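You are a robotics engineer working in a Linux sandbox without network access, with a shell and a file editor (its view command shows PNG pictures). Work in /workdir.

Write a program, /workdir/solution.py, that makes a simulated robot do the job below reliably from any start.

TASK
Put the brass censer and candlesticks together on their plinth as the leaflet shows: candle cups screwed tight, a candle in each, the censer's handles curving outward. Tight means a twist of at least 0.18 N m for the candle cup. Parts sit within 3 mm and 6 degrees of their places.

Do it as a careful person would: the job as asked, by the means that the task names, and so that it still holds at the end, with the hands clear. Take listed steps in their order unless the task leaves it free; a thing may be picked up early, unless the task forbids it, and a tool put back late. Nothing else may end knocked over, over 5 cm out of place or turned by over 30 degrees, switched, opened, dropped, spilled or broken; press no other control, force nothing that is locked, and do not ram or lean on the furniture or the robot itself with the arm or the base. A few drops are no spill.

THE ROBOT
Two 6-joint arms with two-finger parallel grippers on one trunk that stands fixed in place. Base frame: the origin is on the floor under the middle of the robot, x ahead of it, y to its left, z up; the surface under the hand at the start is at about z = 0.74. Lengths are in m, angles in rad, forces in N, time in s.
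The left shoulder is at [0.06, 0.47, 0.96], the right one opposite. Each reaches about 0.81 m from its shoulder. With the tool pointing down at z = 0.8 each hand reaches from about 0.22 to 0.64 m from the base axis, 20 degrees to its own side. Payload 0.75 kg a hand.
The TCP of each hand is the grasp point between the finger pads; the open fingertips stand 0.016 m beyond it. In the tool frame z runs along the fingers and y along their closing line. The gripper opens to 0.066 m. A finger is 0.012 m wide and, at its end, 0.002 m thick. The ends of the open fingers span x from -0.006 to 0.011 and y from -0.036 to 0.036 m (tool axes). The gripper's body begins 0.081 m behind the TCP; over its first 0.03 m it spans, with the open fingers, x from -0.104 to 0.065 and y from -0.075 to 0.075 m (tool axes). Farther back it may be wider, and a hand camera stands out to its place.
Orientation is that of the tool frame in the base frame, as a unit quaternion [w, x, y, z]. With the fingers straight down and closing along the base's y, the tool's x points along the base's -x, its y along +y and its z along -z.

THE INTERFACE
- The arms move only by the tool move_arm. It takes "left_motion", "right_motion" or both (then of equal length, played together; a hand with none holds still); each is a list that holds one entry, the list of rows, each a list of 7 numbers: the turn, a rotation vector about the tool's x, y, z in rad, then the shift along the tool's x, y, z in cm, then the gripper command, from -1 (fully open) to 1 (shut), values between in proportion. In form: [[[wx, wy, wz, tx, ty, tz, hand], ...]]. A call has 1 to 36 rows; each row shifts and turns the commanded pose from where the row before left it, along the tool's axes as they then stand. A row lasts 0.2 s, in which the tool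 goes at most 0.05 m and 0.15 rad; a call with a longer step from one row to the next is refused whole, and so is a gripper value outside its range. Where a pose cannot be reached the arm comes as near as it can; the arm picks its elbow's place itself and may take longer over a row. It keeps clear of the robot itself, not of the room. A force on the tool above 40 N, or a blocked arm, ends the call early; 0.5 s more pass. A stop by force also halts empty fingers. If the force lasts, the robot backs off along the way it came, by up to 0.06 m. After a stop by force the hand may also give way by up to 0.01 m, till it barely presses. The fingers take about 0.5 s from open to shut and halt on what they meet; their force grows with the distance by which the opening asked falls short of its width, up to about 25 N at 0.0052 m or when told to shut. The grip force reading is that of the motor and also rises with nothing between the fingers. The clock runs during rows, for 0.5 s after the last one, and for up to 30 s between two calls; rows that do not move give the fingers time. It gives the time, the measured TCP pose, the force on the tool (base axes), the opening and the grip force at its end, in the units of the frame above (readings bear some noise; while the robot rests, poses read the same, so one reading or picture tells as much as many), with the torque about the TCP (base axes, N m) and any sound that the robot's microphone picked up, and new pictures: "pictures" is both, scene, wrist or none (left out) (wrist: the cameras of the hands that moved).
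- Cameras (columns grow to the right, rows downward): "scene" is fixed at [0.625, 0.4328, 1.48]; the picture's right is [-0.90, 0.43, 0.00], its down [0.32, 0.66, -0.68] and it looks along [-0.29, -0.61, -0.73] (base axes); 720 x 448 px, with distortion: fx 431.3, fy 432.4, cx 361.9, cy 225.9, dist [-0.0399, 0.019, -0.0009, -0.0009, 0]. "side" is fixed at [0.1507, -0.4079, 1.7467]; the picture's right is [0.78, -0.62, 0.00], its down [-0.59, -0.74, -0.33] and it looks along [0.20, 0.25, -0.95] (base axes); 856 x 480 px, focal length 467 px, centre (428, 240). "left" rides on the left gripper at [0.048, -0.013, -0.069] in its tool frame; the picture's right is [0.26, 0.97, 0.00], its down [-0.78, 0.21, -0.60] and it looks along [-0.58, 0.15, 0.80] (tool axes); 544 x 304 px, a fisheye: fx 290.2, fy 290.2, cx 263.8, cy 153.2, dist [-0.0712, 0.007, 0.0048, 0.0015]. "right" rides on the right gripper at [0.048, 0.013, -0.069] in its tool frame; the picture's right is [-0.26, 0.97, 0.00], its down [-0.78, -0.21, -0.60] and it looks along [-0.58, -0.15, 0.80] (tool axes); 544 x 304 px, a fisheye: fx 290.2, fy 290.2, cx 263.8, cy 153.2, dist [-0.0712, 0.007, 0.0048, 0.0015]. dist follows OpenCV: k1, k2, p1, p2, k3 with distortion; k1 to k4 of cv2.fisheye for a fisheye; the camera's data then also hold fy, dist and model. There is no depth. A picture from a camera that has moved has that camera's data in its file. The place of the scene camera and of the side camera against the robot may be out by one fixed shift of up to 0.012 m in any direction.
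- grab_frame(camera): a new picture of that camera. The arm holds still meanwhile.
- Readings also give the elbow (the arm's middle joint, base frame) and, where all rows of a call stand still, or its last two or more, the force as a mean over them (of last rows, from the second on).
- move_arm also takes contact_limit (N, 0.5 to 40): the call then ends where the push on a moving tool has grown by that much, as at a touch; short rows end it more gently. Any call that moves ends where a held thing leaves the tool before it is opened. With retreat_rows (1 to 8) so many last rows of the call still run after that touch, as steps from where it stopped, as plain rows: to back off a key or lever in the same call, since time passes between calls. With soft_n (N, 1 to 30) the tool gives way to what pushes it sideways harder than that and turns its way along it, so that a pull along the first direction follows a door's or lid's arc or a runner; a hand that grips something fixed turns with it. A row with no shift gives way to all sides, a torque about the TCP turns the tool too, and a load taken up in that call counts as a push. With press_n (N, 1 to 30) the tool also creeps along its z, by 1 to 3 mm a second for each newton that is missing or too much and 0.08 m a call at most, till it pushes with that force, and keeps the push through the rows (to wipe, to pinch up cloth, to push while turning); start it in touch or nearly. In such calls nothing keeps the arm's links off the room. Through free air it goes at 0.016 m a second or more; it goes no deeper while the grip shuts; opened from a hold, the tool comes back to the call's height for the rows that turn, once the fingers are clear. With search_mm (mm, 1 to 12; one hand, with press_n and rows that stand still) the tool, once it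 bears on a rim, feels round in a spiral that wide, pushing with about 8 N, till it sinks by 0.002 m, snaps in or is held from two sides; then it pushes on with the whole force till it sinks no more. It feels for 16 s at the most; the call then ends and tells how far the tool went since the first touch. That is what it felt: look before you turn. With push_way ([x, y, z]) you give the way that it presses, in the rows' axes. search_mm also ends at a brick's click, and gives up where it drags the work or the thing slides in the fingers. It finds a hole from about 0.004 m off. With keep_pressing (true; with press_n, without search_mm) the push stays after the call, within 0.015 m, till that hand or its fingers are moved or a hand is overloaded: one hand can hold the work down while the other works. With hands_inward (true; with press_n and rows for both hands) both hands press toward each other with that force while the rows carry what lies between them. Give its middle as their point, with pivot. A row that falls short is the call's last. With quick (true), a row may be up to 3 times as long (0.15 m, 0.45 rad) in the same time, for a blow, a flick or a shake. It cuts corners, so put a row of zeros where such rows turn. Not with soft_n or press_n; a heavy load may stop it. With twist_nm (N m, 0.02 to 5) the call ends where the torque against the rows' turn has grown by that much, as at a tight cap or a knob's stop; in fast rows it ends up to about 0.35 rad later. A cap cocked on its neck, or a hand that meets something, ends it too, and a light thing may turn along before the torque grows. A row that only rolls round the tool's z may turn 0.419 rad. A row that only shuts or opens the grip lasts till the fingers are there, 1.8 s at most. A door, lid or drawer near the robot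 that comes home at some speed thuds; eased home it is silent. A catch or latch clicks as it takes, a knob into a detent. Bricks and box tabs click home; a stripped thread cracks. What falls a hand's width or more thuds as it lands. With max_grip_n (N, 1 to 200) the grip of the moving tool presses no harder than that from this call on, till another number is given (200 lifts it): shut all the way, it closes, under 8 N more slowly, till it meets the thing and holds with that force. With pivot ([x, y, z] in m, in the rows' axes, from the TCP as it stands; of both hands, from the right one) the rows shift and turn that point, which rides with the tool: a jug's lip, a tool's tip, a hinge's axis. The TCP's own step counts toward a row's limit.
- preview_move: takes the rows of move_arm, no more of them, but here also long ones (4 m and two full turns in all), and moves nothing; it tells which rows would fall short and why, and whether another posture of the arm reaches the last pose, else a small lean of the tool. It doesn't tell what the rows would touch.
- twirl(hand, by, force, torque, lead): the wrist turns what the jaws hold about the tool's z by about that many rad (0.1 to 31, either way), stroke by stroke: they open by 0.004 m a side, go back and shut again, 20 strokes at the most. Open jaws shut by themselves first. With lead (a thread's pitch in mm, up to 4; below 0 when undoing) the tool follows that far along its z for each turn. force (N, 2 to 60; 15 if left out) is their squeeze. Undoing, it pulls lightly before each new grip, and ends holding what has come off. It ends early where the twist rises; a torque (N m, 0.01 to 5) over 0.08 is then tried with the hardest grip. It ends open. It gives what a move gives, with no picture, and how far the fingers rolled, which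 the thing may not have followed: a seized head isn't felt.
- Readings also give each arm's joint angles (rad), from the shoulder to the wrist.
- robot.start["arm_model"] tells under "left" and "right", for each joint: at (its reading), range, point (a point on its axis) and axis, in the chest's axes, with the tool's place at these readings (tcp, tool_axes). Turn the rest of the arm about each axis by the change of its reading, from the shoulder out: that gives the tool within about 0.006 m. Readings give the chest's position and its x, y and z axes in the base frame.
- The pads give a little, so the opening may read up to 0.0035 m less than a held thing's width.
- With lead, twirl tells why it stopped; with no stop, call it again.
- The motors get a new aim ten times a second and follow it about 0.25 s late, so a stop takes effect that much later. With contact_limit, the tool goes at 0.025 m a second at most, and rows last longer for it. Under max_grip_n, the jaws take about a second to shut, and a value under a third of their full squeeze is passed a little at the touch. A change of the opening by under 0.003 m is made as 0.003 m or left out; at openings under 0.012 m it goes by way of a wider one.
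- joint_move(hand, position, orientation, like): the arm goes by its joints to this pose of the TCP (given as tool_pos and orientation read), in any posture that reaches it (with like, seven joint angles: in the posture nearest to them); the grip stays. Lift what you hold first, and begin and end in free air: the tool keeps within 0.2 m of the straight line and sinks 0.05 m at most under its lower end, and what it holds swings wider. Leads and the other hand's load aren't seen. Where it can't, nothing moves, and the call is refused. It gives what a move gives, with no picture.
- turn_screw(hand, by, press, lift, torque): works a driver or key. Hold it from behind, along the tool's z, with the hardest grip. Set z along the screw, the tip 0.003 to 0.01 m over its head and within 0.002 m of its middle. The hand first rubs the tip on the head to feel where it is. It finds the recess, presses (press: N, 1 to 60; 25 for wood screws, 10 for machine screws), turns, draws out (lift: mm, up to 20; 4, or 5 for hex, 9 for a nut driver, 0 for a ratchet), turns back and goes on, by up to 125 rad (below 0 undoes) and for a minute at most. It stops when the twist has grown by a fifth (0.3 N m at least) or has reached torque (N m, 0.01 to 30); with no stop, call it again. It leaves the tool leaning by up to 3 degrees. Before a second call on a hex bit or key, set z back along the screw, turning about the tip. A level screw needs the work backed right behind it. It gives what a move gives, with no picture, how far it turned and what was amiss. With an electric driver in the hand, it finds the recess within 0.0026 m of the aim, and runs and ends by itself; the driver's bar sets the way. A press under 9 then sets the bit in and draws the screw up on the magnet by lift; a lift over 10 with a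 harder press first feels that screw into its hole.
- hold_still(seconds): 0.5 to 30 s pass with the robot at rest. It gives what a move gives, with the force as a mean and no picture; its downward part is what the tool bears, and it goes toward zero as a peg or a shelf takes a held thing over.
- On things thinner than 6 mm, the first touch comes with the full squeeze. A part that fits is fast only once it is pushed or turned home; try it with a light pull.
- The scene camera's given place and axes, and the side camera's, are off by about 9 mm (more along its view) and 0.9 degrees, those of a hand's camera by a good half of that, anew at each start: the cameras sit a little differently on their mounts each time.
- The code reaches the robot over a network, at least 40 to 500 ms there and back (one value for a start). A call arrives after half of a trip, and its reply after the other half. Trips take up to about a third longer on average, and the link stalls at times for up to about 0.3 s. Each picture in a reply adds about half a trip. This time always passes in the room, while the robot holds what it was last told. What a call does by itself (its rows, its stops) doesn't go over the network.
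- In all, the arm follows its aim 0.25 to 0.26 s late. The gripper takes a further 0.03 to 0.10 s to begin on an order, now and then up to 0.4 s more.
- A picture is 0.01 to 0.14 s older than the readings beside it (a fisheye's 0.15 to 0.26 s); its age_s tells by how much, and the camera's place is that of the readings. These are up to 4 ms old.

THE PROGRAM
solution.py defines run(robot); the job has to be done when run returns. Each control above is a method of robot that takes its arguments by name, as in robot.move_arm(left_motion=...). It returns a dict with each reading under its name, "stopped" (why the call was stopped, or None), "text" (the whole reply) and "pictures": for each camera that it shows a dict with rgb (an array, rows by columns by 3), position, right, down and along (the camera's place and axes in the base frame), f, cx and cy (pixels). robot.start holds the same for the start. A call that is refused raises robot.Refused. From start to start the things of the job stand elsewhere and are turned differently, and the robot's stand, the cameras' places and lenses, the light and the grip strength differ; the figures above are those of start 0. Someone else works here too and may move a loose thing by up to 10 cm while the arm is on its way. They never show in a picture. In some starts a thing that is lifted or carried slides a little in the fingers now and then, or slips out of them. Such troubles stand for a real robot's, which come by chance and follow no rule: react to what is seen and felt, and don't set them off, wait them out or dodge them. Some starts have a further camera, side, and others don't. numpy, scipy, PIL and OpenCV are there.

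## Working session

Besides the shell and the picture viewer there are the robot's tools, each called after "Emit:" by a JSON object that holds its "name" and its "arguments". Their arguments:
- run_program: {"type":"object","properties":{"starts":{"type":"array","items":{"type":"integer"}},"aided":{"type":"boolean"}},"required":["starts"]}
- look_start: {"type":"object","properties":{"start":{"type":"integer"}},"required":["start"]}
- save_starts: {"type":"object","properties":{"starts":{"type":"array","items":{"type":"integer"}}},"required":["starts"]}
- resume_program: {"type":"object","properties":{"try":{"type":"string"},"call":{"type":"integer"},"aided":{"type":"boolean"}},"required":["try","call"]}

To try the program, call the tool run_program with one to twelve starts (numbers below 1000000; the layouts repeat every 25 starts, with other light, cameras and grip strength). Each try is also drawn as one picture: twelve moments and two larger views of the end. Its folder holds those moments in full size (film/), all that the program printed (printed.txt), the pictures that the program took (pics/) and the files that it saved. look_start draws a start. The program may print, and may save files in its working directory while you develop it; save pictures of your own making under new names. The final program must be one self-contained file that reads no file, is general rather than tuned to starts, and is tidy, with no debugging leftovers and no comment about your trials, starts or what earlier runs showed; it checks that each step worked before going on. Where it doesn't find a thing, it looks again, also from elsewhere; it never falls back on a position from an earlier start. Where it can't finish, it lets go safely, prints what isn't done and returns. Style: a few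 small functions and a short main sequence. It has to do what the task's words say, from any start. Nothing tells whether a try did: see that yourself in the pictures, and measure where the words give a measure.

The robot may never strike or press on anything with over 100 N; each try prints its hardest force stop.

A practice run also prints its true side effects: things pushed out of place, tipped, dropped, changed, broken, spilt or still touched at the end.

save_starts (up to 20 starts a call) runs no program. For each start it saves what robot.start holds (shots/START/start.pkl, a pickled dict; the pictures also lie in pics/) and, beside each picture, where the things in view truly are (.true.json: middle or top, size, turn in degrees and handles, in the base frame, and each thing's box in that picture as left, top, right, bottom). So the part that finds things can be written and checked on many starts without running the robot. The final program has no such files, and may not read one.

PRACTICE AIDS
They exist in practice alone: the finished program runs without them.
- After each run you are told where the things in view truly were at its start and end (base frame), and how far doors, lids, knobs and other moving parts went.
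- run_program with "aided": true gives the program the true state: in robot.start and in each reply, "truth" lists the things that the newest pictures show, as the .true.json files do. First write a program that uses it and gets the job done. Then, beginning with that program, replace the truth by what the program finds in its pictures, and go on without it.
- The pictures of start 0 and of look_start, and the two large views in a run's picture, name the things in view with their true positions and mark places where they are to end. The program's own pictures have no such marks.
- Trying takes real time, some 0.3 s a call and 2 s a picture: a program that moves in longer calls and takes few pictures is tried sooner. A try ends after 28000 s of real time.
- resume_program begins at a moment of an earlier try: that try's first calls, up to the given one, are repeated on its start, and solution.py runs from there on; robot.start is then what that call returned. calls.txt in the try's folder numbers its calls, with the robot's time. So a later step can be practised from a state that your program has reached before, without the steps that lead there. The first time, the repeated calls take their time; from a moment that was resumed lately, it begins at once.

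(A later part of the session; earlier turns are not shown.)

```bash
cd /workdir; cat src/i_find.py src/i_stray.py src/j_search.py
```

```text
# ---------------------------------------------------------------- finding things

def seeds(view, kind, places, others):
    """Poses among the places at which the kind's material fills its shape in the view, the best first."""
    shape, rated = kind.shape, []
    places = places[view.shows(places + shape.middle) & (length(places - view.eye) < 0.38 + shape.size / 3)]
    places = places[~hidden(view.eye, places + shape.middle + 0.2 * unit(places + shape.middle - view.eye), others)]
    for angle in np.arange(0, kind.period or 0.1, 25 * DEG) if len(places) else ():
        spokes = apply(frame(turn=UP * angle), shape.dots[::1 + len(shape.dots) // 30] - shape.middle)
        inside, around = (view.sample(view.matter[kind.matter], view.project(
            places[:, None] + shape.middle + reach * spokes)).mean(1) for reach in (0.6, 1.6))
        rated += [(rate, frame(place, UP * angle)) for rate, place in zip(inside - 0.4 * around, places) if rate > 0.35]
    return [pose for _, pose in sorted(rated, key=lambda pair: -pair[0])[:120]]


def guesses(view, kind, area, others):
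    """A few rough poses within the area (x range, y range) at which the kind's rim lies on the view's edges."""
    spacing = max(0.014, kind.shape.size / 5)
    level = TABLE if kind is PLINTH else TRAY
    places = np.stack(np.meshgrid(*(np.arange(*ends, spacing) for ends in area), [level]), -1).reshape(-1, 3)
    spread = spread_of(np.array([1, 1, 0]) * spacing / MM / 2.5, (0, 0, 10 * bool(kind.period)))
    rated, best = [], []
    for pose in seeds(view, kind, places, others):
        trace = Trace(view, kind, pose, others, most=60)
        if trace.rim.sum() >= 12:
            nudge = trace.seek(spread, 150)
            rated.append((trace.rate(nudge[None], 2.5)[0] * min(1, trace.extent / 120), nudged(pose, nudge)))
    for _, pose in sorted(rated, key=lambda pair: -pair[0]):
        if sum(length(pose[:3, 3] - other[:3, 3]) < spacing for other in best) < 1 + bool(kind.period):
            best.append(pose)
    return best[:6]


def merit(view, kind, found):
    """How sure a fit is of a thing that stands free: its edges met, its material, and enough of it in sight."""
    if found is None:
        return 0
    hull = cv2.convexHull(np.float32(view.project(apply(found.pose, kind.shape.dots))))
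    return found.met * found.border * min(1, found.extent / (0.75 * cv2.arcLength(hull, True)))


def printed(view, place):
    """Whether a place at the back lies amid white paper in the view, as the pictures on the leaflet do."""
    ring = place + 0.04 * np.array(turned(np.eye(4), 0))[None, :, :3, 0]
    return place[0] > 0.55 and view.sample(view.matter['paper'], view.project(ring)).mean() > 0.12


def matches(arm, view, kinds, area, least):
    """The merit, kind and pose of each likely thing in the view that is not known yet, the surest first."""
    world, found = arm.world, []
    others = [arm.fingers(), *world.bodies]
    for kind in kinds:
        for pose in guesses(view, kind, area, others):
            link = world.motion(arm, pose[:3, 3])
            spread = link @ world.cov @ link.T + spread_of((3, 3, 1.5), (0.3, 0.3, 4))
            fitted = fit(view, kind, pose, spread, others)
            if (rate := merit(view, kind, fitted)) > least and not printed(view, pose[:3, 3]):
                ray = fitted.pose[:3, 3] - view.eye
                place = view.eye + ray * (pose[2, 3] - view.eye[2]) / ray[2]
                found.append((rate, kind, frame(place, UP * heading(fitted.pose))))
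            dbg('match', kind.name, pose[:2, 3] * 1000, round(float(rate), 2)) if rate > 0.45 else 0
    return sorted(found, key=lambda match: -match[0])


def covered(view, kind, pose, bodies):
    """Whether a known thing takes up the place of this one in the view."""
    middle = view.project(apply(pose, kind.shape.middle))
    hulls = (cv2.convexHull(np.float32(view.project(body.dots))) for body in bodies if body.kind not in RACKED)
    return any(cv2.pointPolygonTest(hull, middle.tolist(), False) >= 0 for hull in hulls)


def missing(world, kinds):
    return [kind for kind in kinds if len(world.of_kind(kind)) < 1 + (kind in PAIRS)]


def discover(arm, view, kinds, area, least):
    """Notes the missing things that show in the view, and drops the loose ones that are not there after all."""
    world = arm.world
    for body in world.bodies:
        laden = body.root.kind is PLINTH and any(b.parent is body.root for b in world.bodies)
        if body.misses >= min(2, body.sightings) and body.seen is False and not laden:
            dbg('forget', body.kind.name)
            world.forget(body)
    for _, kind, pose in matches(arm, view, missing(world, kinds), area, least):
        if missing(world, [kind]) and not covered(view, kind, pose, world.bodies):
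            spread = spread_of((4, 4, 0.3 if kind is PLINTH else 1.5), (0.1, 0.1, 4))
            body = world.put(Body(kind), None, pose, spread)
            if not world.measure(arm, view, body):
                world.forget(body)


def recognise(arm, view, kind, parent, seat, least=0.4):
    """Notes a missing part if it stands at this pose on the parent, and which way round."""
    world, spread = arm.world, spread_of((1, 1, 0.7 + kind.thread / 2), (1.5, 1.5, 3))
    poses = [parent.pose @ seat @ frame(turn=UP * turn) for turn in (0, np.pi)]
    if missing(world, [kind]) and all(length(b.place - poses[0][:3, 3]) > 0.02 for b in world.of_kind(kind)):
        fits = [fit(view, kind, pose, spread, [arm.fingers(), *world.bodies]) for pose in poses]
        rates = [found.met * found.border if found else 0 for found in fits]
        dbg('recognise', kind.name, np.round(rates, 2))
        if max(rates) > least:
            world.measure(arm, view, world.put(Body(kind), parent, poses[np.argmax(rates)], spread))


# ---------------------------------------------------------------- finding a part in any attitude

def unexplained(view, kind, bodies):
    """How much each pixel looks like the kind's material; undecided where known things of that material are."""
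    image = view.matter[kind.matter].copy()
    if kind.matter == 'wax':
        image = ramp(image, 0.5, 0.9)
    for body in bodies:
        if body.kind.matter == kind.matter:
            hull = cv2.convexHull(np.int32(view.project(body.dots)))
            cv2.fillConvexPoly(image, hull, 0.4)
            cv2.polylines(image, [hull], True, 0.4, 3)
    return image


def patches(view, kind, bodies, area):
    """Places within the area (x range, y range) at which something unknown of the kind's material shows."""
    cell = 0.003
    grid = np.stack(np.meshgrid(*(np.arange(*ends, cell) for ends in area), [TRAY + 0.01]), -1)[:, :, 0]
    shown = view.shows(grid) & (length(grid - view.eye) < 0.42) & (grid[..., 0] > 0.22)
    shown &= view.sample(unexplained(view, kind, bodies), view.project(grid)) > 0.6
    count, labels, stats, _ = cv2.connectedComponentsWithStats(cv2.morphologyEx(
        np.uint8(shown), cv2.MORPH_OPEN, np.ones((2, 2))))
    sizes = stats[:, cv2.CC_STAT_AREA] * cell ** 2 / kind.shape.size ** 2
    places = [grid[labels == label].mean(0) for label in range(1, count) if 0.035 < sizes[label] < 2]
    return [place for place in places if not printed(view, place)]


def attitudes(views, kind, bodies, place, count=800):
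    """Differing poses near a place at which a part's shape lies within its material in all views, the best first."""
    shape, draws = kind.shape, np.random.default_rng(0)
    spokes = draws.permutation(shape.dots)[:50] - shape.middle
    images = [cv2.GaussianBlur(unexplained(view, kind, bodies), (0, 0), 2) for view in views]

    def rate(turns, middles):
        points = middles[:, None] + spokes @ np.swapaxes(turns, 1, 2)
        within = np.mean([view.sample(image, view.project(points)) for view, image in zip(views, images)], (0, 2))
        return within - 20 * np.maximum(TABLE - points[..., 2].min(1), 0)

    turns = Rotation.random(count, draws).as_matrix()
    turns[::8] = Rotation.from_rotvec(np.outer(draws.uniform(0, 2 * np.pi, count // 8), UP)).as_matrix()
    middles = [*place[:2], TRAY] - np.outer((turns[:, 2] @ spokes.T).min(1), UP)
    rates = rate(turns, middles)
    for scale in np.geomspace(1, 0.1, 40):
        other_turns = Rotation.from_rotvec(draws.normal(size=(count, 3)) * 0.2 * scale).as_matrix() @ turns
        other_middles = middles + draws.normal(size=(count, 3)) * 0.006 * scale
        other_rates = rate(other_turns, other_middles)
        better = other_rates > rates
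        turns[better], middles[better], rates[better] = other_turns[better], other_middles[better], other_rates[better]
    telling, poses = [0, 2] if kind.period > np.pi else [2], []
    for best in np.argsort(-rates):
        if all(length((pose[:3, :3] - turns[best])[:, telling].T).max() > 0.5 for pose in poses):
            poses.append(frame(middles[best] - turns[best] @ shape.middle, turns[best]))
    return poses


def levelled(kind, pose):
    """The pose set upright if it nearly is, or else, for a round part, spun till its y axis lies level."""
    axis = pose[:3, 2]
    if lean(pose) < 6 * DEG:
        return frame(pose[:3, 3], UP * heading(pose))
    if kind.period:
        return pose
    return frame(pose[:3, 3], UP * np.arctan2(axis[1], axis[0])) @ frame(turn=(0, lean(pose), 0))


def fit_views(views, kind, bodies, pose):
    """Fits a part to several views at once; gives its merit and its pose."""
    noise = spread_of(0.7, 0.2)
    for shift, turn in ((2, 6), (1, 3), (0.3, 0.5)):
        swing = carried(-pose[:3, :3] @ kind.shape.middle)
        spread = swing @ spread_of(shift, turn) @ swing.T
        fits = [fit(view, kind, pose, spread + noise, [view.fingers, *bodies]) for view in views]
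        info, told = np.linalg.inv(spread), np.zeros(6)
        for found in filter(None, fits):
            kept = np.linalg.inv(np.eye(6) + found.info @ noise)
            info, told = info + kept @ found.info, told + kept @ found.told
        pose = nudged(pose, np.linalg.solve(info, told))
    return np.mean([found.met * (0.5 + found.border / 2) if found else 0 for found in fits]), pose


def likeliest(views, kind, bodies, place, more):
    """The merit and pose of the part that the views show near a place; more are further poses to be tried."""
    poses = attitudes(views, kind, bodies, place)[:12]
    poses += [frame([*apply(pose, kind.shape.middle)[:2], TABLE + 0.002]) for pose in poses[:3]]

    def belief(rate, pose):
        afloat = apply(pose, kind.shape.dots)[:, 2].min() - TRAY - 0.006
        return rate - 0.06 * (lean(pose) > 120 * DEG) - np.clip(10 * afloat, 0, 0.1), pose

    return max((belief(*fit_views(views, kind, bodies, pose)) for pose in poses + more), key=lambda pair: pair[0])


# ---------------------------------------------------------------- searching

@dataclass
class Ground:
    """A part of the table with the kinds that stand there and the places (x, y, bearing) to look at it from."""
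    side: str
    kinds: tuple
    area: tuple
    lookouts: tuple


MIDDLE = Ground('right', (PLINTH,), ((0.17, 0.72), (-0.45, 0)),
                ((0.36, -0.2, 0), (0.44, -0.2, 80), (0.48, -0.22, -10), (0.42, -0.25, -80)))
DARK_TRAY = Ground('right', CENSER_PARTS, ((0.17, 0.72), (-0.78, -0.35)),
                   ((0.40, -0.53, -90), (0.42, -0.56, 90), (0.45, -0.56, 0), (0.32, -0.56, 170)))
RED_TRAY = Ground('left', CANDLESTICK_PARTS, ((0.17, 0.72), (-0.12, 0.36)),
                  ((0.40, -0.06, -70), (0.37, 0.1, 0), (0.44, 0.1, -90), (0.51, 0.11, -10), (0.43, 0.13, 70)))
GROUNDS = (MIDDLE, DARK_TRAY, RED_TRAY)


def ground_round(place):
    """The ground within a hand's length of a place."""
    x, y = place[:2]
    side, ahead = ('left', -40) if y > -0.06 else ('right', 30 if y > -0.4 else 0)
    return Ground(side, (), ((x - 0.14, x + 0.14), (y - 0.14, y + 0.14)),
                  [(x, y, ahead + turn) for turn in (0, 70, -70)])


def park(arm):
    y = 0.3 if arm.side == 'left' else -0.42
    if length(arm.place - [0.313, y, TABLE + 0.23]) > 0.045:
        look_at(arm, 0.40, y, 0)


def tune(arm):
    """Learns where an arm's camera sits, and leaves the arm parked."""
    pictures = []
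    for bearing in (50, -50, 0):
        look_at(arm, 0.40, 0.2 if arm.side == 'left' else -0.35, bearing * DEG)
        pictures.append(arm.picture())
    arm.mount, arm.tuned = fit_mount(arm.mount, arm.width, pictures), True
    park(arm)


def inspect_rack(arm, rack):
    """Looks along a rack from close by to note what stands in it."""
    kind = RACKED[rack.kind]
    for turn in sorted((90, -90, 60, -120), key=lambda turn: -np.cos(heading(rack.pose) + turn * DEG))[:3]:
        if missing(arm.world, [kind]):
            look_at(arm, *rack.place[:2], heading(rack.pose) + turn * DEG, 0.15)
            view = arm.look(rack)
            for hole in RACK_HOLES if rack.seen else ():
                recognise(arm, view, kind, rack, hole, 0.6 if kind is HANDLE else 0.4)
    if rack.misses > 1:
        arm.world.forget(rack)


def doubtful_places(world, views, kinds, area):
    """Where one of the kinds has been seen only once, or where brass shows that may be a missing one."""
    places = [body.place for body in world.bodies if body.kind in kinds and body.sightings < 2]
    for view, kind in product(views, missing(world, kinds)):
        for place in patches(view, kind, world.bodies, area) if kind.matter == 'brass' else ():
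            if all(length((place - other)[:2]) > 0.04 for other in places):
                places.append(place)
    return places[:8]


def search(arm, ground, kinds):
    """Looks over a ground, from ever new places and from close by, until all of the kinds have been seen twice."""
    world, draws, views = arm.world, np.random.default_rng(len(arm.world.slots)), []

    def look_for_them(least, *lookout):
        if missing(world, kinds) or any(body.sightings < 2 for body in world.bodies if body.kind in kinds):
            look_at(arm, *lookout)
            views.append(arm.look())
            discover(arm, views[-1], kinds, ground.area, least)

    for scatter, least in enumerate((0.58, 0.52, 0.47)):
        views.clear()
        for x, y, bearing in draws.normal(ground.lookouts, scatter * np.array([0.02, 0.03, 25])):
            look_for_them(least, x, y, bearing * DEG)
        for rack in [body for body in world.bodies if body.kind in RACKED and body.kind in kinds]:
            inspect_rack(arm, rack)
        for place, turn in product(doubtful_places(world, views, kinds, ground.area), (-35, 35)):
            look_for_them(least, *place[:2], bearing_of(arm, place) + turn * DEG, 0.15)


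def free_holes(world, kind):
    """The racks, and the poses of the holes in them, that could take a part of this kind."""
    standing = [part for part in world.of_kind(kind) if lean(part.pose) < 30 * DEG]
    return [(rack, rack.pose @ hole) for rack in world.bodies if RACKED.get(rack.kind) is kind for hole in RACK_HOLES
            if all(length(part.place - (rack.pose @ hole)[:3, 3]) > 0.01 for part in standing)]


def examine(arm, kind, place):
    """Looks at a place from four sides, and notes the missing part if it is there in whatever attitude."""
    world, views = arm.world, []
    for turn in (-80, -25, 30, 85):
        look_at(arm, *place[:2], bearing_of(arm, place) + turn * DEG, 0.07 + 0.6 * kind.shape.size)
        views.append(arm.look())
    holes = [pose for _, hole in free_holes(world, kind) for pose in turned(hole, np.pi)]
    rate, pose = likeliest(views, kind, world.bodies, place, holes)
    dbg('examined', kind.name, place[:2] * 1000, 'merit %d' % (100 * rate), pose[:3, 3] * 1000, 'lean %.0f' % (lean(pose) / DEG))
    if rate > 0.47:
        part = world.put(Body(kind), None, levelled(kind, pose), spread_of(1.5, 1.5))
        if not world.measure(arm, views[-1], part):
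            world.forget(part)


def hunt(arm, ground, kind):
    """Looks over a ground for a part that has been dropped or moved, and examines whatever may be it."""
    world, examined = arm.world, []
    for x, y, bearing in ground.lookouts:
        look_at(arm, x, y, bearing * DEG)
        places = patches(arm.look(), kind, world.bodies, ground.area)
        for place in sorted(places, key=lambda place: length(place[:2] - np.mean(ground.area, 1))):
            if missing(world, [kind]) and sum(length(place - other) < 0.02 for other in examined) < 2:
                examine(arm, kind, place)
                examined.append(place)
        if not missing(world, [kind]):
            return


def bare_places(arm):
    """Places between the arms round which the pictures show only flat table or tray, and known things."""
    world, cell = arm.world, 0.004
    grid = np.stack(np.meshgrid(np.arange(0.15, 0.56, cell), np.arange(-0.2, 0.2, cell), [TABLE + 0.002]), -1)[:, :, 0]
    points, shown, rough = grid.reshape(-1, 3), False, False
    for x, y, bearing in ((0.33, 0.0, -90), (0.36, -0.02, -20), (0.30, 0.0, -150)):
        look_at(arm, x, y, bearing * DEG)
        view = arm.look()
        slope = length(np.concatenate([cv2.blur(s, (3, 3)) for s in view.slopes], -1)) / (view.colour.sum(-1) + 60)
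        odd = np.uint8((slope > 0.022) | (cv2.blur(view.matter['wood'] + view.matter['cloth'], (7, 7)) < 0.5))
        for body in world.bodies:
            cv2.fillConvexPoly(odd, hull := cv2.convexHull(np.int32(view.project(body.dots))), 0)
            cv2.polylines(odd, [hull], True, 0, 13)
        clear = view.shows(points) & ~arm.fingers(4 * MM).hides(view.eye, points) & (length(points - view.eye) < 0.45)
        odd = view.sample(cv2.dilate(odd, np.ones((3, 3))), view.project(grid)).ravel() > 0
        shown, rough = shown | clear, rough | clear & odd
    room = cv2.distanceTransform(np.pad(np.uint8(shown & ~rough).reshape(grid.shape[:2]), 1), cv2.DIST_L2, 5)
    np.savez('bare.npz', shown=shown.reshape(grid.shape[:2]), rough=rough.reshape(grid.shape[:2]), room=room)  # dbg
    return grid[(room[1:-1, 1:-1] * cell > 0.042) & (grid[..., 0] > Room(world).dots[:, 0].min() - 0.01)]
```

```bash
cd /workdir; cat src/k_handle.py src/l_screw.py
```

```text
# ---------------------------------------------------------------- picking and placing

def fingertip(kind):
    """The point of the hand that is to meet a part's pinch; for a cup it lies on the wrist's axis."""
    return PAD * [not kind.thread, 1, 1]


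def tilt(hand):
    """How far the fingers point away from straight down."""
    return np.pi - lean(hand)


def grasps(kind, pose):
    """The hand's poses in a part's frame by which it can be taken where it lies, each with its drawback."""
    floor = apply(pose, kind.shape.dots)[:, 2].min() + MM
    tips = np.array([(x * MM, side * opening_for(kind, pose) / 2, 16 * MM) for x in (-1, 9) for side in (-1, 1)])
    pitches = np.array([7, 14, 21, 30, 40, 48, 55, 62, 70, 80, 90, 100, 110, 142, 150, 160, 180])
    for turn, x, z, drawback in kind.flats or [(turn, *kind.grip, 0) for turn in range(0, 360, 15)]:
        for pitch in [0, *pitches, *-pitches[0 if kind.flats else 5:]]:
            grasp = downward(np.array([x, 0, z]) * MM, turn * DEG, pitch * DEG) @ frame(-fingertip(kind))
            hand = pose @ grasp
            if tilt(hand) < 46 * DEG and abs(hand[2, 1]) < 0.55:
                short = floor - apply(hand, tips)[:, 2].min()
                askew = abs(hand[2, 1]) * (12 if kind.flats else 5)
                yield grasp @ frame(-UP * np.clip(short, 0, 5 * MM)), drawback + askew + max(short / MM - 5, 0)


def opening_for(kind, pose=np.eye(4)):
    """How wide the fingers go round a part; one that has fallen over may lie close to other things."""
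    return min(WIDEST, (kind.width + (16 if lean(pose) < 30 * DEG else 10)) * MM)


def strain(arm, room, pose, kind, boxes):
    """How badly a hand pose suits for taking or leaving a part; under 1 is good, over 10 will not do."""
    joints, miss = arm.solve(pose)
    if miss > 1 * MM:
        return 20 + miss / MM
    miss = arm.solve(raised(pose, (kind.entry + 15) * MM), joints)[1]
    clearance = min(room.clearance(raised(pose, lift), boxes) for lift in (0, 0.02))
    balks = sum(length(gap(pose, balk) * np.repeat([1, 0.05], 3)) < 0.018 for balk in arm.world.balks)
    freedom = abs(np.linalg.det(unit(arm.hand_at(joints)[1][:3, [0, 1, 4]].T)))
    return (3 * miss / MM + 12 * np.exp(-clearance / (3 * MM)) + 4 * max(0, 0.7 - joints[2])
            + 6 * max(0, 0.6 - freedom) + 0.03 * joints[5] ** 2 + 0.1 * abs(joints[3]) + 3 * balks)


class Planner:
    """Chooses how an arm is to take a part and in which of several poses it is to leave it."""

    def __init__(self, arm, part):
        self.arm, self.kind, self.room, self.rated = arm, part.kind, Room(arm.world, part), {}
        self.boxes = hand_boxes(opening_for(part.kind, part.pose))

    def rate(self, hand, across=np.zeros(3)):
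        key = tuple(np.round(hand[:3].ravel(), 3))
        if key not in self.rated:
            self.rated[key] = strain(self.arm, self.room, hand, self.kind, self.boxes)
        return self.rated[key] + (hand[:3, 0] @ across) ** 2

    def plan(self, pose, goals, across=np.zeros(3)):
        """The cost, the grasp and the goal that serve best. At the goal the camera should look square to across."""
        options, best = [], (np.inf, None, None)
        for grasp, drawback in grasps(self.kind, pose):
            tilts, camera_low = np.array([tilt(pose @ grasp), tilt(goals[0] @ grasp)]), (goals[0] @ grasp)[2, 0] < -0.55
            awkward = 3 * (tilts.sum() - abs(lean(pose) - lean(goals[0]))) + 0.4 * (tilts > 4 * DEG).sum()
            options.append((drawback + awkward + 7 * camera_low, grasp))
        for least, grasp in sorted(options, key=lambda option: option[0]):
            if least < best[0] and (first := least + self.rate(pose @ grasp)) < best[0]:
                best = min([best] + [(first + self.rate(goal @ grasp, across), grasp, goal) for goal in goals],
                           key=lambda option: option[0])
        return best

    def tipping(self, pose, spots):
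        """The cost, the grasp and the pose in which to let a part go, so that it settles more nearly upright."""
        kind, ways = self.kind, [(np.inf, None, None)]
        picks = sorted(((drawback + self.rate(pose @ grasp), grasp) for grasp, drawback in grasps(kind, pose)),
                       key=lambda pick: -pick[0])
        for first, grasp in {tuple(grasp[2, :3].round(1)): (cost, grasp) for cost, grasp in picks}.values():
            for pitch in np.arange(-80, 81, 5) * DEG:
                held, short = (downward(UP, 0, share * pitch) @ inverse(grasp) for share in (1, 0.85))
                settled = max(lean(resting(kind, held)), lean(resting(kind, short)))
                for spot, turn in product(spots, turned(np.eye(4), 30 * DEG)) if settled < lean(pose) - 0.8 else ():
                    goal = standing_on(kind, (turn @ held)[:3, :3], spot)
                    height = max(0, 0.007 - self.room.clearance(goal @ grasp, self.boxes))
                    if (least := first + 100 * height + 5 * settled + lean(held)) < ways[-1][0] and height < 0.06:
                        way = least + self.rate(raised(goal, height) @ grasp), grasp, raised(goal, height)
                        ways.append(min(way, ways[-1], key=lambda way: way[0]))
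        return ways[-1]


def gripped(part, hand, grasp):
    """A part's pose once the closing fingers have centred and squared it."""
    local, held = inverse(hand) @ part.pose, apply(grasp, PAD)
    axes = local[:3, :3]
    normal = axes @ grasp[:3, 1] if part.kind.flats else unit(np.eye(3)[1] - axes[1, 2] * axes[:, 2])
    axes = turn_onto(normal, np.eye(3)[1]) @ axes
    return hand @ frame(apply(local, held) * [1, 0, 1] - axes @ held, axes)


def standing_on(kind, axes, place):
    """The pose with these axes in which a part's middle is over a place and its lowest point level with that."""
    return frame(place - np.r_[(axes @ kind.shape.middle)[:2], (kind.shape.dots @ axes[2]).min()], axes)


def resting(kind, pose, place=np.zeros(3)):
    """The pose in which a part, set down as it is turned now, would lie still with its middle over a place."""
    dots, axes = kind.shape.dots, pose[:3, :3]
    faces = ConvexHull(dots - dots.mean(0)).equations
    for _ in range(4):
        axes = turn_onto(axes @ faces[np.argmax(faces[:, :3] @ axes[2] / faces[:, 3]), :3], -UP) @ axes
    upright = min(lean(pose), lean(axes)) < 15 * DEG
    return standing_on(kind, frame(turn=UP * heading(axes))[:3, :3] if upright else axes, place)


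def line_up(arm, tip, spot, tolerance):
    """Turns the waist and the wrist till the shoulder alone would bring a point of the hand onto the spot."""
    push = np.zeros(6)
    for tolerance in tolerance * 1.15 ** np.arange(7):
        joints, point = arm.joints, apply(arm.pose, tip)
        moves = (lever(point - arm.place) @ arm.hand_at(joints)[1]) * [1, 1, 0, 0, 1, 0]
        step = np.linalg.lstsq(moves, spot - point)[0] * [1, 0, 1, 1, 1, 1]
        misses = abs(step) * length(moves.T)
        dbg('  line', (step * length(moves.T))[[0, 4]] * 1000)
        if length(misses) < tolerance:
            break
        push = np.where(misses > tolerance / 2, step + push * (push * step > 0), 0)
        arm.follow([joints + push], free=False)
        push = np.where(abs(arm.joints - joints) < 0.001, np.clip(push, -0.004, 0.004), 0)


def headroom(part):
    """How far a part stands above its pinch."""
    return part.dots[:, 2].max() - apply(part.pose, part.kind.pinch)[2]


def approach(arm, part, grasp):
    """Brings the open fingers down round a part, looking at it on the way."""
    above, arm.opening, sighted = headroom(part) + 0.012, opening_for(part.kind, part.pose), False
    travel(arm, arm.solve(raised(part.pose @ grasp, above + 0.04), stiff=0.1)[0])
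    for height in (above + 0.012, above / 2, 0.001):
        arm.look(part)
        sighted = sighted or arm.world.in_sight(part)
        if part.misses > 1 or height < above and (part.gone or not sighted):
            arm.world.forget(part)
            raise Trouble(f'the {part.kind.name} is not where it was')
        arm.glide(raised(part.pose @ grasp, height), 0.3)


def seize(arm, part, tip):
    """Brings the point tip between the open fingers onto a part's pinch, and shuts them unless they are held off."""
    kind = part.kind
    for last in (False, False, False, True):
        arm.look()
        if apply(arm.pose, tip)[2] - apply(part.pose, kind.pinch)[2] < 5 * MM:
            line_up(arm, tip, apply(part.pose, kind.pinch), 0.8 * MM)
        off = apply(part.pose, kind.pinch) - apply(arm.pose, tip)
        dbg('pick off', -off * 1000)
        if last or length(off * [1, 1, 0.6]) < 2.5 * MM:
            break
        arm.glide(frame(off) @ arm.pose, 0.3)
    arm.relax()
    if off[2] > -6 * MM:
        arm.set_opening(0)
    dbg('closed', round(arm.width / MM, 1), arm.reply[arm.side + '_finger_force'])
    if not arm.holds(kind):
        arm.world.balks.append(arm.pose)
        arm.world.forget(part)
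        raise Trouble(f'the {kind.name} is not between the fingers')


def pick(arm, part, grasp):
    """Takes a part and lifts it clear."""
    approach(arm, part, grasp)
    seize(arm, part, apply(inverse(grasp), part.kind.pinch))
    part.origin = part.parent, part.local
    arm.world.put(part, arm, gripped(part, arm.pose, grasp), spread_of((0.7, 0.5, 0.4), (0.5, 0.5, 1)))
    arm.world.loosen(part, arm.play(spread_of(1, 3)) * np.sin(lean(part.pose)) ** 2)
    before = part.local  # dbg
    arm.look()
    arm.glide(raised(arm.pose, 0.035), 0.3)
    arm.look()
    dbg('in hand', part.seen, gap(part.local, before) * U, round(arm.width / MM, 1))


def lower(arm, target, entry, searches):
    """Lets the part in the hand down till it bears on something lightly; tells how high above its target.

    Where it catches too high, the hand may feel round for the way on, so many times at the most.
    """
    part, stalls, axis = arm.load, 0, None
    while (height := part.place[2] - target[2, 3]) > -0.006 and (stalls < 2 or searches and height > 0.004):
        depth = 0.004 + 0.0015 * stalls
        if stalls >= 2:
            arm.feel_round()
            searches, axis = searches - 1, None
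        elif height > entry - 0.003 or height < 0.004:
            arm.dip(depth)
        else:
            axis = frame(part.place, target[:3, :3]) if axis is None else axis
            arm.glide(raised(axis, part.place[2] - depth - axis[2, 3]) @ inverse(part.local), 0.2, free=False)
        stalls = stalls + 1 if height - (part.place[2] - target[2, 3]) < 0.001 else 0
        dbg('  down', stalls, searches, gap(part.pose, target) * U)
    arm.relax()
    arm.world.loosen(part, arm.play(spread_of((0.2, 0.1, 0.2), (0.1, 0.5, 0.2))))
    return height


def make_sure_of(arm, bearer, near):
    """Looks whether the thing that is to take a part is still there; from near by it has to show."""
    arm.look(bearer)
    sights = [body.seen for body in arm.world.bodies if bearer and body.root is bearer.root]
    if bearer and (bearer.gone or not any(sights) and (False in sights or near)):
        bearer.root.doubted = True
        raise Trouble(f'the {bearer.kind.name} is not where it was')


def insert(arm, parent, seat):
    """Brings the part in the hand onto its seat, a pose on the parent, trying again a little aside where it catches."""
    part = arm.load
    entry = part.kind.entry * MM if parent else 0.005

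    def target(height=0.0):
        return raised(parent.pose @ seat if parent else seat, height)

    def hand(height):
        return target(height) @ inverse(part.local)

    back = frame(unit(hand(0)[:3, 0] * [1, 1, 0]) * -0.015)
    travel(arm, arm.solve(back @ hand(entry + 0.04), stiff=0.1)[0])
    for height, near in ((0.022, False), (0.012, True)):
        make_sure_of(arm, parent, near)
        arm.glide(hand(entry + height), 0.3)
    for attempt in range(14):
        aside = frame(turn=UP * 2.4 * attempt)[:3, 0] * 0.5 * MM * np.sqrt(max(0, attempt - 1))
        arm.look()
        arm.glide(frame(aside) @ hand(entry + 0.005), 0.3)
        if parent:
            arm.look()
            line_up(arm, part.local[:3, 3], target(entry)[:3, 3] + aside, 0.5 * MM)
        height = lower(arm, target(), entry if parent else -np.inf, 2 if parent and parent.kind is FOOT else 0)
        arm.look()
        dbg('lowered', part.kind.name, attempt, gap(part.pose, target()) * U)
        if not parent or height < 0.003:
            return
        arm.glide(hand(entry + 0.012), 0.3, free=False)
        arm.world.loosen(parent, spread_of((0.2, 0.2, 0), (0, 0, 0.1)))
    parent.root.doubted = True
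    raise Trouble(f'the {part.kind.name} does not go in')


def release(arm, part, parent):
    """Lets go of a part, draws the hand off and looks whether the part has stayed."""
    world = arm.world
    world.put(part, parent, part.pose, spread_of(0.7, 1))
    arm.set_opening(opening_for(part.kind))
    arm.look()
    away = -arm.pose[:3, 2] if tilt(arm.pose) > 42 * DEG else UP
    for step in (away * (headroom(part) + 0.035), unit(arm.pose[:3, 0] * [1, 1, 0]) * -0.02 + UP * 0.015):
        arm.glide(frame(step) @ arm.pose, 0.4)
        arm.look()
        if part.seen:
            return
    if part.seen is False:
        world.forget(part)
        raise Trouble(f'the {part.kind.name} has not stayed where it was put')


def set_down(arm, parent, pose):
    """Leaves the part in the hand in its rack or on the table."""
    part = arm.load
    insert(arm, parent, pose)
    release(arm, part, parent)
    arm.world.put(part, parent, levelled(part.kind, part.pose), spread_of(0.7, (0.2, 0.2, 1)))


# ---------------------------------------------------------------- screwing

TIGHT = 0.18    # N m


def arc(arm, cup, way):
    """The joint path on which the hand goes on round a cup's axis, clockwise (1) or back (-1), as far as is free."""
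    room, boxes, path = Room(arm.world, cup), hand_boxes(opening_for(CUP)), [arm.joints]
    for angle in way * np.arange(0.1, 2.95, 0.1):
        if lean(arm.pose) > np.pi - 4 * DEG:
            pose = arm.hand_at(arm.joints + np.eye(6)[5] * angle)[0]
        else:
            pose = frame(cup.place, -UP * angle) @ frame(-cup.place) @ arm.pose
        joints, miss = arm.solve(pose, path[-1])
        if miss > 0.3 * MM or room.clearance(pose, boxes) < 2 * MM:
            break
        path.append(joints)
    return path[1:] if len(path) > 2 else []


def regrip(arm, cup, shift=0.0):
    """Opens the fingers, goes back round the cup and takes it anew, shifted this far toward the pads' middle."""
    arm.set_opening(opening_for(CUP))
    arm.relax()
    arm.world.loosen(cup, spread_of((0.2, 0.2, 1), 0.2))
    while path := arc(arm, cup, -1):
        arm.follow(path)
    seize(arm, cup, fingertip(CUP) + [shift, 0, 0])
    arm.dip(0.004)


def run_down(arm, cup):
    """Turns a cup on as far as the hand can go; tells by how many turns, and whether it has caught."""
    turns, caught = 0, False
    while not caught and (path := arc(arm, cup, 1)):
        before = heading(arm.pose)
        caught = not arm.follow(path, 0.5, free=False, twist_nm=0.1)
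        turns += (before - heading(arm.pose) + 0.1) % (2 * np.pi) / (2 * np.pi)
        dbg('stroke %d%% turns' % (100 * turns), caught, round(arm.twist * 100), round(arm.width / MM, 1), arm.joints, cup.local[:3, 3] * 1000)
    return turns, caught


def tighten(arm, cup, foot):
    """Screws down the cup between the fingers, stroke by stroke, till a slow turn meets the twist of a tight one."""
    arm.world.put(cup, foot, cup.pose, spread_of(0.5, 0.5))
    arm.dip(0.004)
    turns, tries = 0, 0
    while turns < 9 and tries < 8:
        stroke, caught = run_down(arm, cup)
        turns += max(stroke, 0.1)
        regrip(arm, cup, 2 * MM * caught)
        if caught:
            twist, tries = TIGHT + np.clip(0.05 - 0.01 * tries, 0.01, 0.04), tries + 1
            before = arm.joints  # dbg
            tight = not arm.follow(arc(arm, cup, 1)[:4] or [arm.joints], 0.2, free=False, twist_nm=twist)
            dbg('firm', tight, round(twist * 100), round(arm.twist * 100), round((arm.joints - before)[5] * 1000), round(arm.width / MM, 1))
            if tight:
                return
            regrip(arm, cup)
    raise Trouble('the candle cup does not get tight')


def screw_on(arm, cup, foot):
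    """Takes hold of a cup that sits on its rod, unless it is in the hand, screws it tight and lets go."""
    if arm.load is None:
        grasp = Planner(arm, cup).plan(cup.pose, [cup.pose])[1]
        approach(arm, cup, grasp)
        seize(arm, cup, fingertip(CUP))
    tighten(arm, cup, foot)
    release(arm, cup, foot)
```

```bash
cd /workdir; cat src/m_job.py src/z_harness.py; cat tmp/ed.py tmp/d.sh
```

```text
# ---------------------------------------------------------------- the job

def lies_at(part, goals):
    """Whether a part is at one of these poses, or screwed down from there."""
    off = min((gap(part.pose, goal) for goal in goals), key=lambda off: length(off[3:]))
    off[2] -= np.clip(off[2], -part.kind.thread * MM, 0)
    caught = part.kind in BROAD and part.seen and lean(part.pose) > 4 * DEG
    return length(off[:3]) < 4 * MM and length(off[3:]) < 12 * DEG and not caught


class Job:
    def __init__(self, robot):
        self.world = World()
        self.left, self.right = self.arms = [Arm(robot, self.world, side) for side in ('left', 'right')]
        self.fitted, self.bare = [], None

    def take_turn(self, side):
        """Parks the other arm and gives the one of this side."""
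        park(self.left if side == 'right' else self.right)
        return getattr(self, side)

    def free_hands(self):
        """Puts what a hand still holds back or, failing that, on a bare place, and opens fingers that are shut."""
        for arm in self.arms:
            if part := arm.load:
                origin, part.origin = part.origin, None
                set_down(arm, *origin or (None, resting(part.kind, part.pose, self.spots(part, arm)[0])))
            elif arm.opening == 0:
                arm.set_opening(min(WIDEST, max(arm.width + 0.016, 0.04)))

    def survey(self):
        """Finds the plinth, all parts, and room to pass a part from hand to hand."""
        for arm in self.arms:
            if not arm.tuned:
                tune(arm)
        for plinth in self.world.of_kind(PLINTH):
            self.world.forget(plinth)
        for ground in GROUNDS:
            search(self.take_turn(ground.side), ground, ground.kinds)
        if self.bare is None:
            self.world.pegs = [part.place + UP * height for part in self.world.bodies if part.kind in PEGGED
                               for height in (0.005, 0.015, 0.025)]
            self.bare = bare_places(self.take_turn('left'))
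        if missing(self.world, [PLINTH]):
            raise Trouble('cannot find the plinth')

    def find_plinth(self, plinth):
        """Finds the plinth anew, and with it all that is fitted on it."""
        world, poses = self.world, [plinth.pose]
        world.forget(plinth)
        search(self.take_turn('right'), MIDDLE, MIDDLE.kinds)
        for found in world.of_kind(PLINTH):
            world.forget(found)
            poses = turned(found.pose, np.pi)
        pose = min(poses, key=lambda pose: length(gap(pose, plinth.pose)[3:]))
        world.put(plinth, None, pose, spread_of((3, 3, 0.5), (0.1, 0.1, 1)))
        world.bodies += self.fitted
        plinth.doubted = False

    def free_seats(self, kind):
        """The bearers, and the poses on them, that still lack a part of this kind."""
        seat = frame(np.array([kind.seat[0], 0, kind.seat[1]]) * MM)
        seats = [(bearer, frame(turn=UP * turn) @ seat) for bearer in self.world.of_kind(PLINTH) + self.fitted
                 if bearer.kind is kind.bearer for turn in ((0, np.pi) if kind.seat[0] else (0,))]
        return [(bearer, seat) for bearer, seat in seats
                if all(length(part.place - apply(bearer.pose, seat[:3, 3])) > 0.02
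                       for part in self.fitted if part.kind is kind)]

    def find(self, kind, bearer, seat):
        """Looks for a missing part: on its seat, in its rack, round where it was last, then everywhere."""
        world, last = self.world, self.world.lost.get(kind)
        if last is not None and length((last - apply(bearer.pose, seat[:3, 3]))[:2]) < 0.03:
            recognise(self.right, self.view_of(last, 0), kind, bearer, seat)
        racks = [rack for rack in RACKED if RACKED[rack] is kind]
        grounds = sorted(GROUNDS, key=lambda ground: not {kind, *racks} & set(ground.kinds))
        for rack in [body for body in world.bodies if body.kind in racks and body.misses]:
            world.forget(rack)
        if missing(world, racks):
            search(self.take_turn(grounds[0].side), grounds[0], racks)
        for ground in ([] if last is None else [ground_round(last)]) + grounds:
            if missing(world, [kind]):
                hunt(self.take_turn(ground.side), ground, kind)
        if missing(world, [kind]):
            raise Trouble(f'cannot find the {kind.name}')

    def view_of(self, place, turn, slant=0.45):
        """The right hand looks at a place over the plinth from close by."""
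        arm = self.take_turn('right')
        look_at(arm, *place[:2], bearing_of(arm, place) + turn, 0.11, place[2], slant)
        return arm.look()

    def spots(self, part, giver):
        """A few bare places, away from other things, that this hand and the right one reach well; the best first."""
        room = KDTree(Room(self.world, part).dots[:, :2]).query(self.bare[:, :2])[0]
        stretch = np.maximum(*[length(self.bare - arm.shoulder) for arm in (giver, self.right)]).clip(0.48)
        spots = []
        for index in np.argsort(stretch + 3 * np.maximum(0.06 - room, 0) + (room < 0.04)):
            if not spots or room[index] > 0.04 and length(self.bare[index] - spots).min() > 0.04:
                spots.append(self.bare[index])
        return spots[:4]

    def routes(self, planner, pose, bearer, seat):
        """The right hand's best way to take a part from this pose: its cost, the grasp, the bearer and the goal.

        A handle that lies may go by way of its rack.
        """
        world, kind = self.world, planner.kind
        across = bearer.pose[:3, 0] * (bearer.kind is PLINTH)
        routes = [(*planner.plan(pose, turned(bearer.pose @ seat, kind.period), across), bearer)]
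        if kind is HANDLE and lean(pose) > 45 * DEG:
            routes = [route for route in routes if route[1] is not None and abs(route[1][1, 1]) > 0.5]
            routes += [(*planner.plan(pose, turned(hole, np.pi)), rack) for rack, hole in free_holes(world, kind)]
        return min(routes, key=lambda route: route[0] + 2 * (route[3] is not bearer), default=(np.inf,) * 4)

    def tip_over(self, arm, part):
        """Turns a part as near to upright as one hold allows, and lets it settle from close above a bare place."""
        cost, grasp, goal = Planner(arm, part).tipping(part.pose, self.spots(part, arm)[:2])
        dbg('tip', arm.side, part.kind.name, 'cost %.1f' % cost, cost < 30 and (round(tilt(part.pose @ grasp) / DEG), round(tilt(goal @ grasp) / DEG), round(lean(goal) / DEG), goal[:3, 3].round(3)))
        if cost < 30:
            pick(self.take_turn(arm.side), part, grasp)
            insert(arm, None, goal)
            release(arm, part, None)
        self.world.forget(part)
        raise Trouble(f'the {part.kind.name} could not be raised from where it lay')

    def bring_near(self, arm, part, bearer, seat):
        """An arm sets a part down on a bare place; one that lies, turned so that the right hand can raise it."""
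        giver, taker, spots = Planner(arm, part), Planner(self.right, part), self.spots(part, arm)
        rest = resting(part.kind, part.pose)
        if lean(rest) < 45 * DEG:
            cost, grasp, goal = giver.plan(part.pose, turned(frame(spots[0]) @ rest, 0))
        else:
            ways = [giver.plan(part.pose, [frame(spot, UP * turn * DEG) @ rest])
                    for spot in spots for turn in range(0, 360, 30)]
            onward = [self.routes(taker, goal, bearer, seat)[0] if cost < 25 else np.inf for cost, _, goal in ways]
            if min(onward) > 15:
                self.tip_over(arm, part)
            cost, grasp, goal = ways[np.argmin(np.add(onward, [way[0] for way in ways]))]
        dbg('near', arm.side, part.kind.name, 'cost %.1f' % cost, cost < 25 and (round(tilt(part.pose @ grasp) / DEG), round(tilt(goal @ grasp) / DEG), goal[:3, 3].round(3)))
        if cost < 25:
            pick(self.take_turn(arm.side), part, grasp)
            set_down(arm, None, goal)

    def carry(self, part, bearer, seat):
        """The right hand brings a part to its seat, or a stage nearer to it; the left passes it over if need be."""
        arm, spot = self.right, self.spots(part, self.left)[0]
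        cost, grasp, goal, parent = self.routes(Planner(arm, part), part.pose, bearer, seat)
        far = length(part.place - arm.shoulder) > length(spot - arm.shoulder) + 0.03 and part.place[1] > -0.15
        if far and (cost > 3 or tilt(part.pose @ grasp) > 0.1) or cost > 7 and lean(part.pose) > 45 * DEG:
            self.bring_near(self.left if far else arm, part, bearer, seat)
            cost, grasp, goal, parent = self.routes(Planner(arm, part), part.pose, bearer, seat)
        if cost > 20:
            self.world.forget(part)
            raise Trouble(f'cannot reach the {part.kind.name} or its place')
        dbg('plan', part.kind.name, 'cost %.1f' % cost, round(tilt(part.pose @ grasp) / DEG), round(tilt(goal @ grasp) / DEG), parent.kind.name)
        goal = inverse(parent.pose) @ goal
        pick(self.take_turn('right'), part, grasp)
        insert(arm, parent, goal)
        if not part.kind.thread or tilt(arm.pose) > 25 * DEG:
            release(arm, part, parent)

    def fit_one(self, kind, bearer, seat):
        """Brings a loose part of the kind to its seat."""
        world, arm = self.world, self.right
        if missing(world, [kind]):
            self.find(kind, bearer, seat)
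        for body in world.bodies:
            if body.parent is None:
                world.loosen(body, spread_of((1, 1, 0), (0, 0, 0.4)))
        goals = turned(bearer.pose @ seat, kind.period)
        part = min((part for part in world.of_kind(kind) if part not in self.fitted),
                   key=lambda part: (not lies_at(part, goals), length(part.place - arm.shoulder)))
        if not lies_at(part, goals):
            self.carry(part, bearer, seat)
        if part.parent not in (arm, bearer) and not lies_at(part, goals):
            self.carry(part, bearer, seat)
        if kind.thread:
            screw_on(self.take_turn('right') if arm.load is None else arm, part, bearer)
        dbg('left', kind.name, part.seen, gap(part.pose, bearer.pose @ seat)[:3] * 1000, round(lean(part.pose) / DEG, 1))
        if not lies_at(part, turned(bearer.pose @ seat, kind.period)):
            raise Trouble(f'the {kind.name} does not sit in its place')
        place = [*part.place[:2], apply(bearer.pose, seat[:3, 3])[2] - kind.thread * MM]
        world.put(part, bearer, frame(place, UP * heading(part.pose)), spread_of(0.7, (0.2, 0.2, 1)))
        self.fitted.append(part)
        if kind in BROAD and part.origin and lean(part.origin[1]) < 5 * DEG:
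            self.bare = np.vstack([self.bare, part.origin[1][:3, 3]])

    def check(self):
        """Looks whether the topmost parts are still in place, as they can be only if all is sound below."""
        for part in [part for part in self.fitted if part.kind in (HANDLE, FINIAL, CANDLE)]:
            if not any(self.view_of(part.place, turn * DEG, 0.9) and part.seen for turn in (0, 50, -50)):
                self.fitted.remove(part)
                self.world.forget(part)
                raise Trouble(f'the {part.kind.name} is no longer in its place')

    def work(self):
        """Does what is still to be done."""
        self.free_hands()
        if not self.fitted:
            self.survey()
        elif self.fitted[0].root.doubted:
            self.find_plinth(self.fitted[0].root)
        for kind in ORDER:
            while seats := self.free_seats(kind):
                save_state(kind.name, self)  # dbg
                self.fit_one(kind, *seats[0])
        self.check()

    def leave(self):
        """Lets go of all and takes the hands away."""
        self.free_hands()
        for arm in self.arms:
            park(arm)


def succeeds(step, robot):
    try:
        step()
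    except (Trouble, robot.Refused) as trouble:
        print(trouble)
        dbg('TROUBLE', trouble)
        return False
    return True


def run(robot):
    job, failures = Job(robot), []
    while not (done := succeeds(job.work, robot)) and failures.count(len(job.fitted)) < 6:
        failures.append(len(job.fitted))
    any(succeeds(job.leave, robot) for _ in range(3))
    if not done:
        lacking = [kind.name for kind in ORDER if sum(part.kind is kind for part in job.fitted) < 1 + (kind in PAIRS)]
        print('Not done:', ', '.join(lacking) or 'the last check')
import pickle, time, os, io, traceback
np.set_printoptions(suppress=True, linewidth=220, precision=2)
U = np.array([1e3, 1e3, 1e3, 57.3, 57.3, 57.3])
LOG, LOOKS, BASE = [], [0], [0]
def dbg(*a):
    with open('dbg.txt', 'a') as f: print('[%d]' % (BASE[0] + len(LOG)), *a, file=f)
def short(b): return b.kind.name.split()[-1][:4]
import builtins
def print(*a, **k): builtins.print(*a, **k) if 'file' in k else builtins.print('[%d]' % (BASE[0] + len(LOG)), *[str(x)[:90] for x in a])
class Spy:
    def __init__(s, robot): s.robot, s.start, s.Refused = robot, robot.start, robot.Refused
    def __getattr__(s, name):
        def call(**kw):
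            r = getattr(s.robot, name)(**kw)
            LOG.append((name, kw, {k: v for k, v in r.items() if k != 'pictures'}))
            if r.get('stopped'): dbg('STOP', name, r['stopped'])
            if r.get('heard'): dbg('SOUND', r['heard'])
            return r
        return call
_study = World.study
def study(self, arm, view):
    before = arm.camera; n = BASE[0] + len(LOG)
    _study(self, arm, view)
    held = arm.load
    dbg('look', arm.side[0], (gap(arm.camera, before) * U).round(1), ' '.join('%s%s%d/%d' % (short(b), '+' if b.seen else '!', b.found.met * 100, b.found.border * 100) for b in self.bodies if b.seen is False or b.seen and (b.parent is not None or length(b.place - arm.place) < .09)))
    ids = {b: i for i, b in enumerate(self.bodies)}
    pickle.dump(dict(n=n, side=arm.side, png=cv2.imencode('.png', view.lens['rgb'])[1], lens={k: v for k, v in view.lens.items() if k != 'rgb'}, camera=arm.camera, before=before, hand=arm.pose, width=arm.width,
        joints=arm.joints, slack=arm.slack, aim=arm.aim, errors=arm.errors, read=arm.read,
        bodies=[(b.kind.name, b.pose, b.seen, 'hand' if b.parent is arm else ids.get(b.parent), b.local) for b in self.bodies]), open('look_%04d.pkl' % n, 'wb'))
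World.study = study
def _names(): return {id(v): k for k, v in globals().items() if isinstance(v, (Kind, type))}
def save_state(tag, state):
    names = _names(); names[id(state.left.robot)] = 'robot'
    class P(pickle.Pickler):
        def persistent_id(s, o): return names.get(id(o))
    for a in state.arms: a.reply = {k: v for k, v in a.reply.items() if k != 'pictures'}
    P(open('state_%04d.pkl' % (BASE[0] + len(LOG)), 'wb')).dump(state); dbg('state saved', tag)
def load_state(data, robot):
    class Q(pickle.Unpickler):
        def persistent_load(s, k): return robot if k == 'robot' else globals()[k]
    return Q(io.BytesIO(data)).load()
def run(robot):
    t = time.time()
    try: main(Spy(robot))
    except Exception: dbg(traceback.format_exc()); builtins.print(traceback.format_exc()[-400:])
    pickle.dump(({k: v for k, v in robot.start.items()}, LOG), open('log.pkl', 'wb')); print('real %.0f s, cpu %.0f s, calls %d' % (time.time() - t, time.process_time(), len(LOG)))
RESUME = None
def resumed(robot):
    if RESUME is None: return Job(robot)
    BASE[0] = RESUME[1]
    return load_state(open('/workdir/runs/%s/state_%04d.pkl' % RESUME, 'rb').read(), robot)

Arm.twist = property(lambda self: -self.read[:3, 2] @ self.reply[self.side + '_moment'])
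def sub(f,a,b,n=1):
    p='/workdir/src/'+f+'.py';s=open(p).read()
    assert s.count(a)>=1,(f,a[:60]); assert n==0 or s.count(a)==n,(f,a[:60],s.count(a))
    open(p,'w').write(s.replace(a,b))
def cut(f,a,z,b):
    p='/workdir/src/'+f+'.py';s=open(p).read();i=s.index(a);j=s.index(z,i+1) if z else len(s)
    open(p,'w').write(s[:i]+b+s[j:])
#!/bin/bash
# d.sh run(_start) from to [exclude regex]
awk -v a=${2:-0} -v b=${3:-99999} '{n=$1; gsub(/[\[\]]/,"",n); if (n+0>=a && n+0<=b || $1 !~ /^\[/) print}' /workdir/runs/$1/dbg.txt | grep -v "match\|travel h" | grep -v "${4:-XXXX}" | sed -E 's/ +/ /g; s/\[ /[/g; s/([0-9]\.[0-9])[0-9]+/\1/g' | cut -c1-130
```

```bash
cd /workdir; cat tmp/dev.py; ls runs | tail -30; tmp/d.sh 029_start143 1215 1260; grep -l ASTRAY runs/*/dbg.txt
```

```text
import sys,pickle,json,glob,time; sys.path.insert(0,'/workdir/tmp')
from util import *
for f in sorted(glob.glob('/workdir/src/[a-y]_*.py')): exec(compile(open(f).read(),f,'exec'))
np.set_printoptions(suppress=True,linewidth=220,precision=2)
from lay import truth
U=np.array([1e3,1e3,1e3,57.3,57.3,57.3])
def overlay(view,things,sc=2,label='',gam=.7):
    im=bgr(view.lens,label,sc,gam)
    for b in things:
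        if not isinstance(b,Body): continue
        try: t=Trace(view,b.kind,b.pose,[getattr(b,'pads',o) if isinstance(o,Fingers) else o for o in things if o is not b])
        except Exception as e: continue
        col={True:(0,255,0),False:(0,0,255),None:(255,0,255)}[b.seen]
        for q,r in zip((t.pixels+.5)*sc-.5,t.rim): cv2.circle(im,(int(round(q[0])),int(round(q[1]))),1 if sc>1.7 else 0,col if r else (255,160,0),-1)
    return im
VERB=[0]
def dbg(*a):
    if VERB[0]: print('   ',*a)
026_start119
026_start120
026_start121
026_start122
026_start123
027_start124
027_start125
027_start126
027_start127
027_start128
027_start129
027_start130
027_start131
027_start132
027_start133
028_start135
028_start137
028_start140
028_start143
028_start144
028_start145
028_start156
028_start158
029_start135
029_start140
029_start143
029_start144
029_start145
029_start156
030_start143
[1215] down 0 0 [-1.1 3.1 2.2 0.3 -0.1 0.0]
[1216] down 1 0 [-1.4 3.8 1.3 0.5 -0.1 -0.0]
[1217] down 2 0 [-2.0 4.8 1.2 0.9 0.0 -0.1 ]
[1219] look l [-0.2 0.2 0.1 0.1 0. 0.1] stem+62/56
[1219] lowered stem 0 [-2.4 5.2 1.2 0.9 0.1 0.0]
[1221] look l [1.7 1. 0.6 -0. 0.1 0. ] stem+67/65
[1223] look l [0.2 0.2 -0.3 0. 0. 0.2] foot+73/72 stem+74/74
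[1223] plan stem cost 2.0 35 54 candlestick foot
[1231] look r [0.6 2.1 0.3 0.4 0.1 0.2] foot+76/75 stem+79/70
[1233] look r [0.4 -0.4 -0.3 -0.1 0.2 -0.1] stem+79/87
[1235] look r [0.3 0.8 0.2 -0.1 0.1 0. ] stem+72/73
[1237] look r [0. 0. -0. 0. -0. -0.] stem+73/77
[1237] pick off [0.3 -0.3 23.4]
[1239] look r [0.1 0.2 -0. -0.1 -0.1 -0. ] stem+73/72
[1239] pick off [1.3 1.9 25.7]
[1241] look r [0. -0. -0.1 0. 0. -0. ] stem+73/78
[1241] pick off [0.6 -0.9 23.8]
[1243] look r [0. 0.1 -0. -0. 0.1 0.1] stem+73/75
[1243] pick off [2.3 2.5 26.0]
[1244] closed 38.1 0.1
[1244] TROUBLE the stem is not between the fingers
[1244] state saved stem
[1245] ASTRAY [44.0 -248.0 229.2 -15.3 -72.8 73.3]
[1250] look r [0. 0. 0. 0. 0. 0.] 
[1255] look r [1.7 1.8 1.5 0.1 0.3 0.6] bowl+78/94 hand+82/94 hand+84/98 lid+81/89 fini+81/98 foot+82/88 foot+81/91
[1259] look r [-0. 1. -0.2 0.3 0.1 0.4] stem+69/47 pede+79/85 foot+80/93
runs/020_start109/dbg.txt
runs/020_start113/dbg.txt
runs/020_start115/dbg.txt
runs/024_start12/dbg.txt
runs/024_start5/dbg.txt
runs/027_start128/dbg.txt
runs/027_start129/dbg.txt
runs/027_start130/dbg.txt
runs/029_start140/dbg.txt
runs/029_start143/dbg.txt
```

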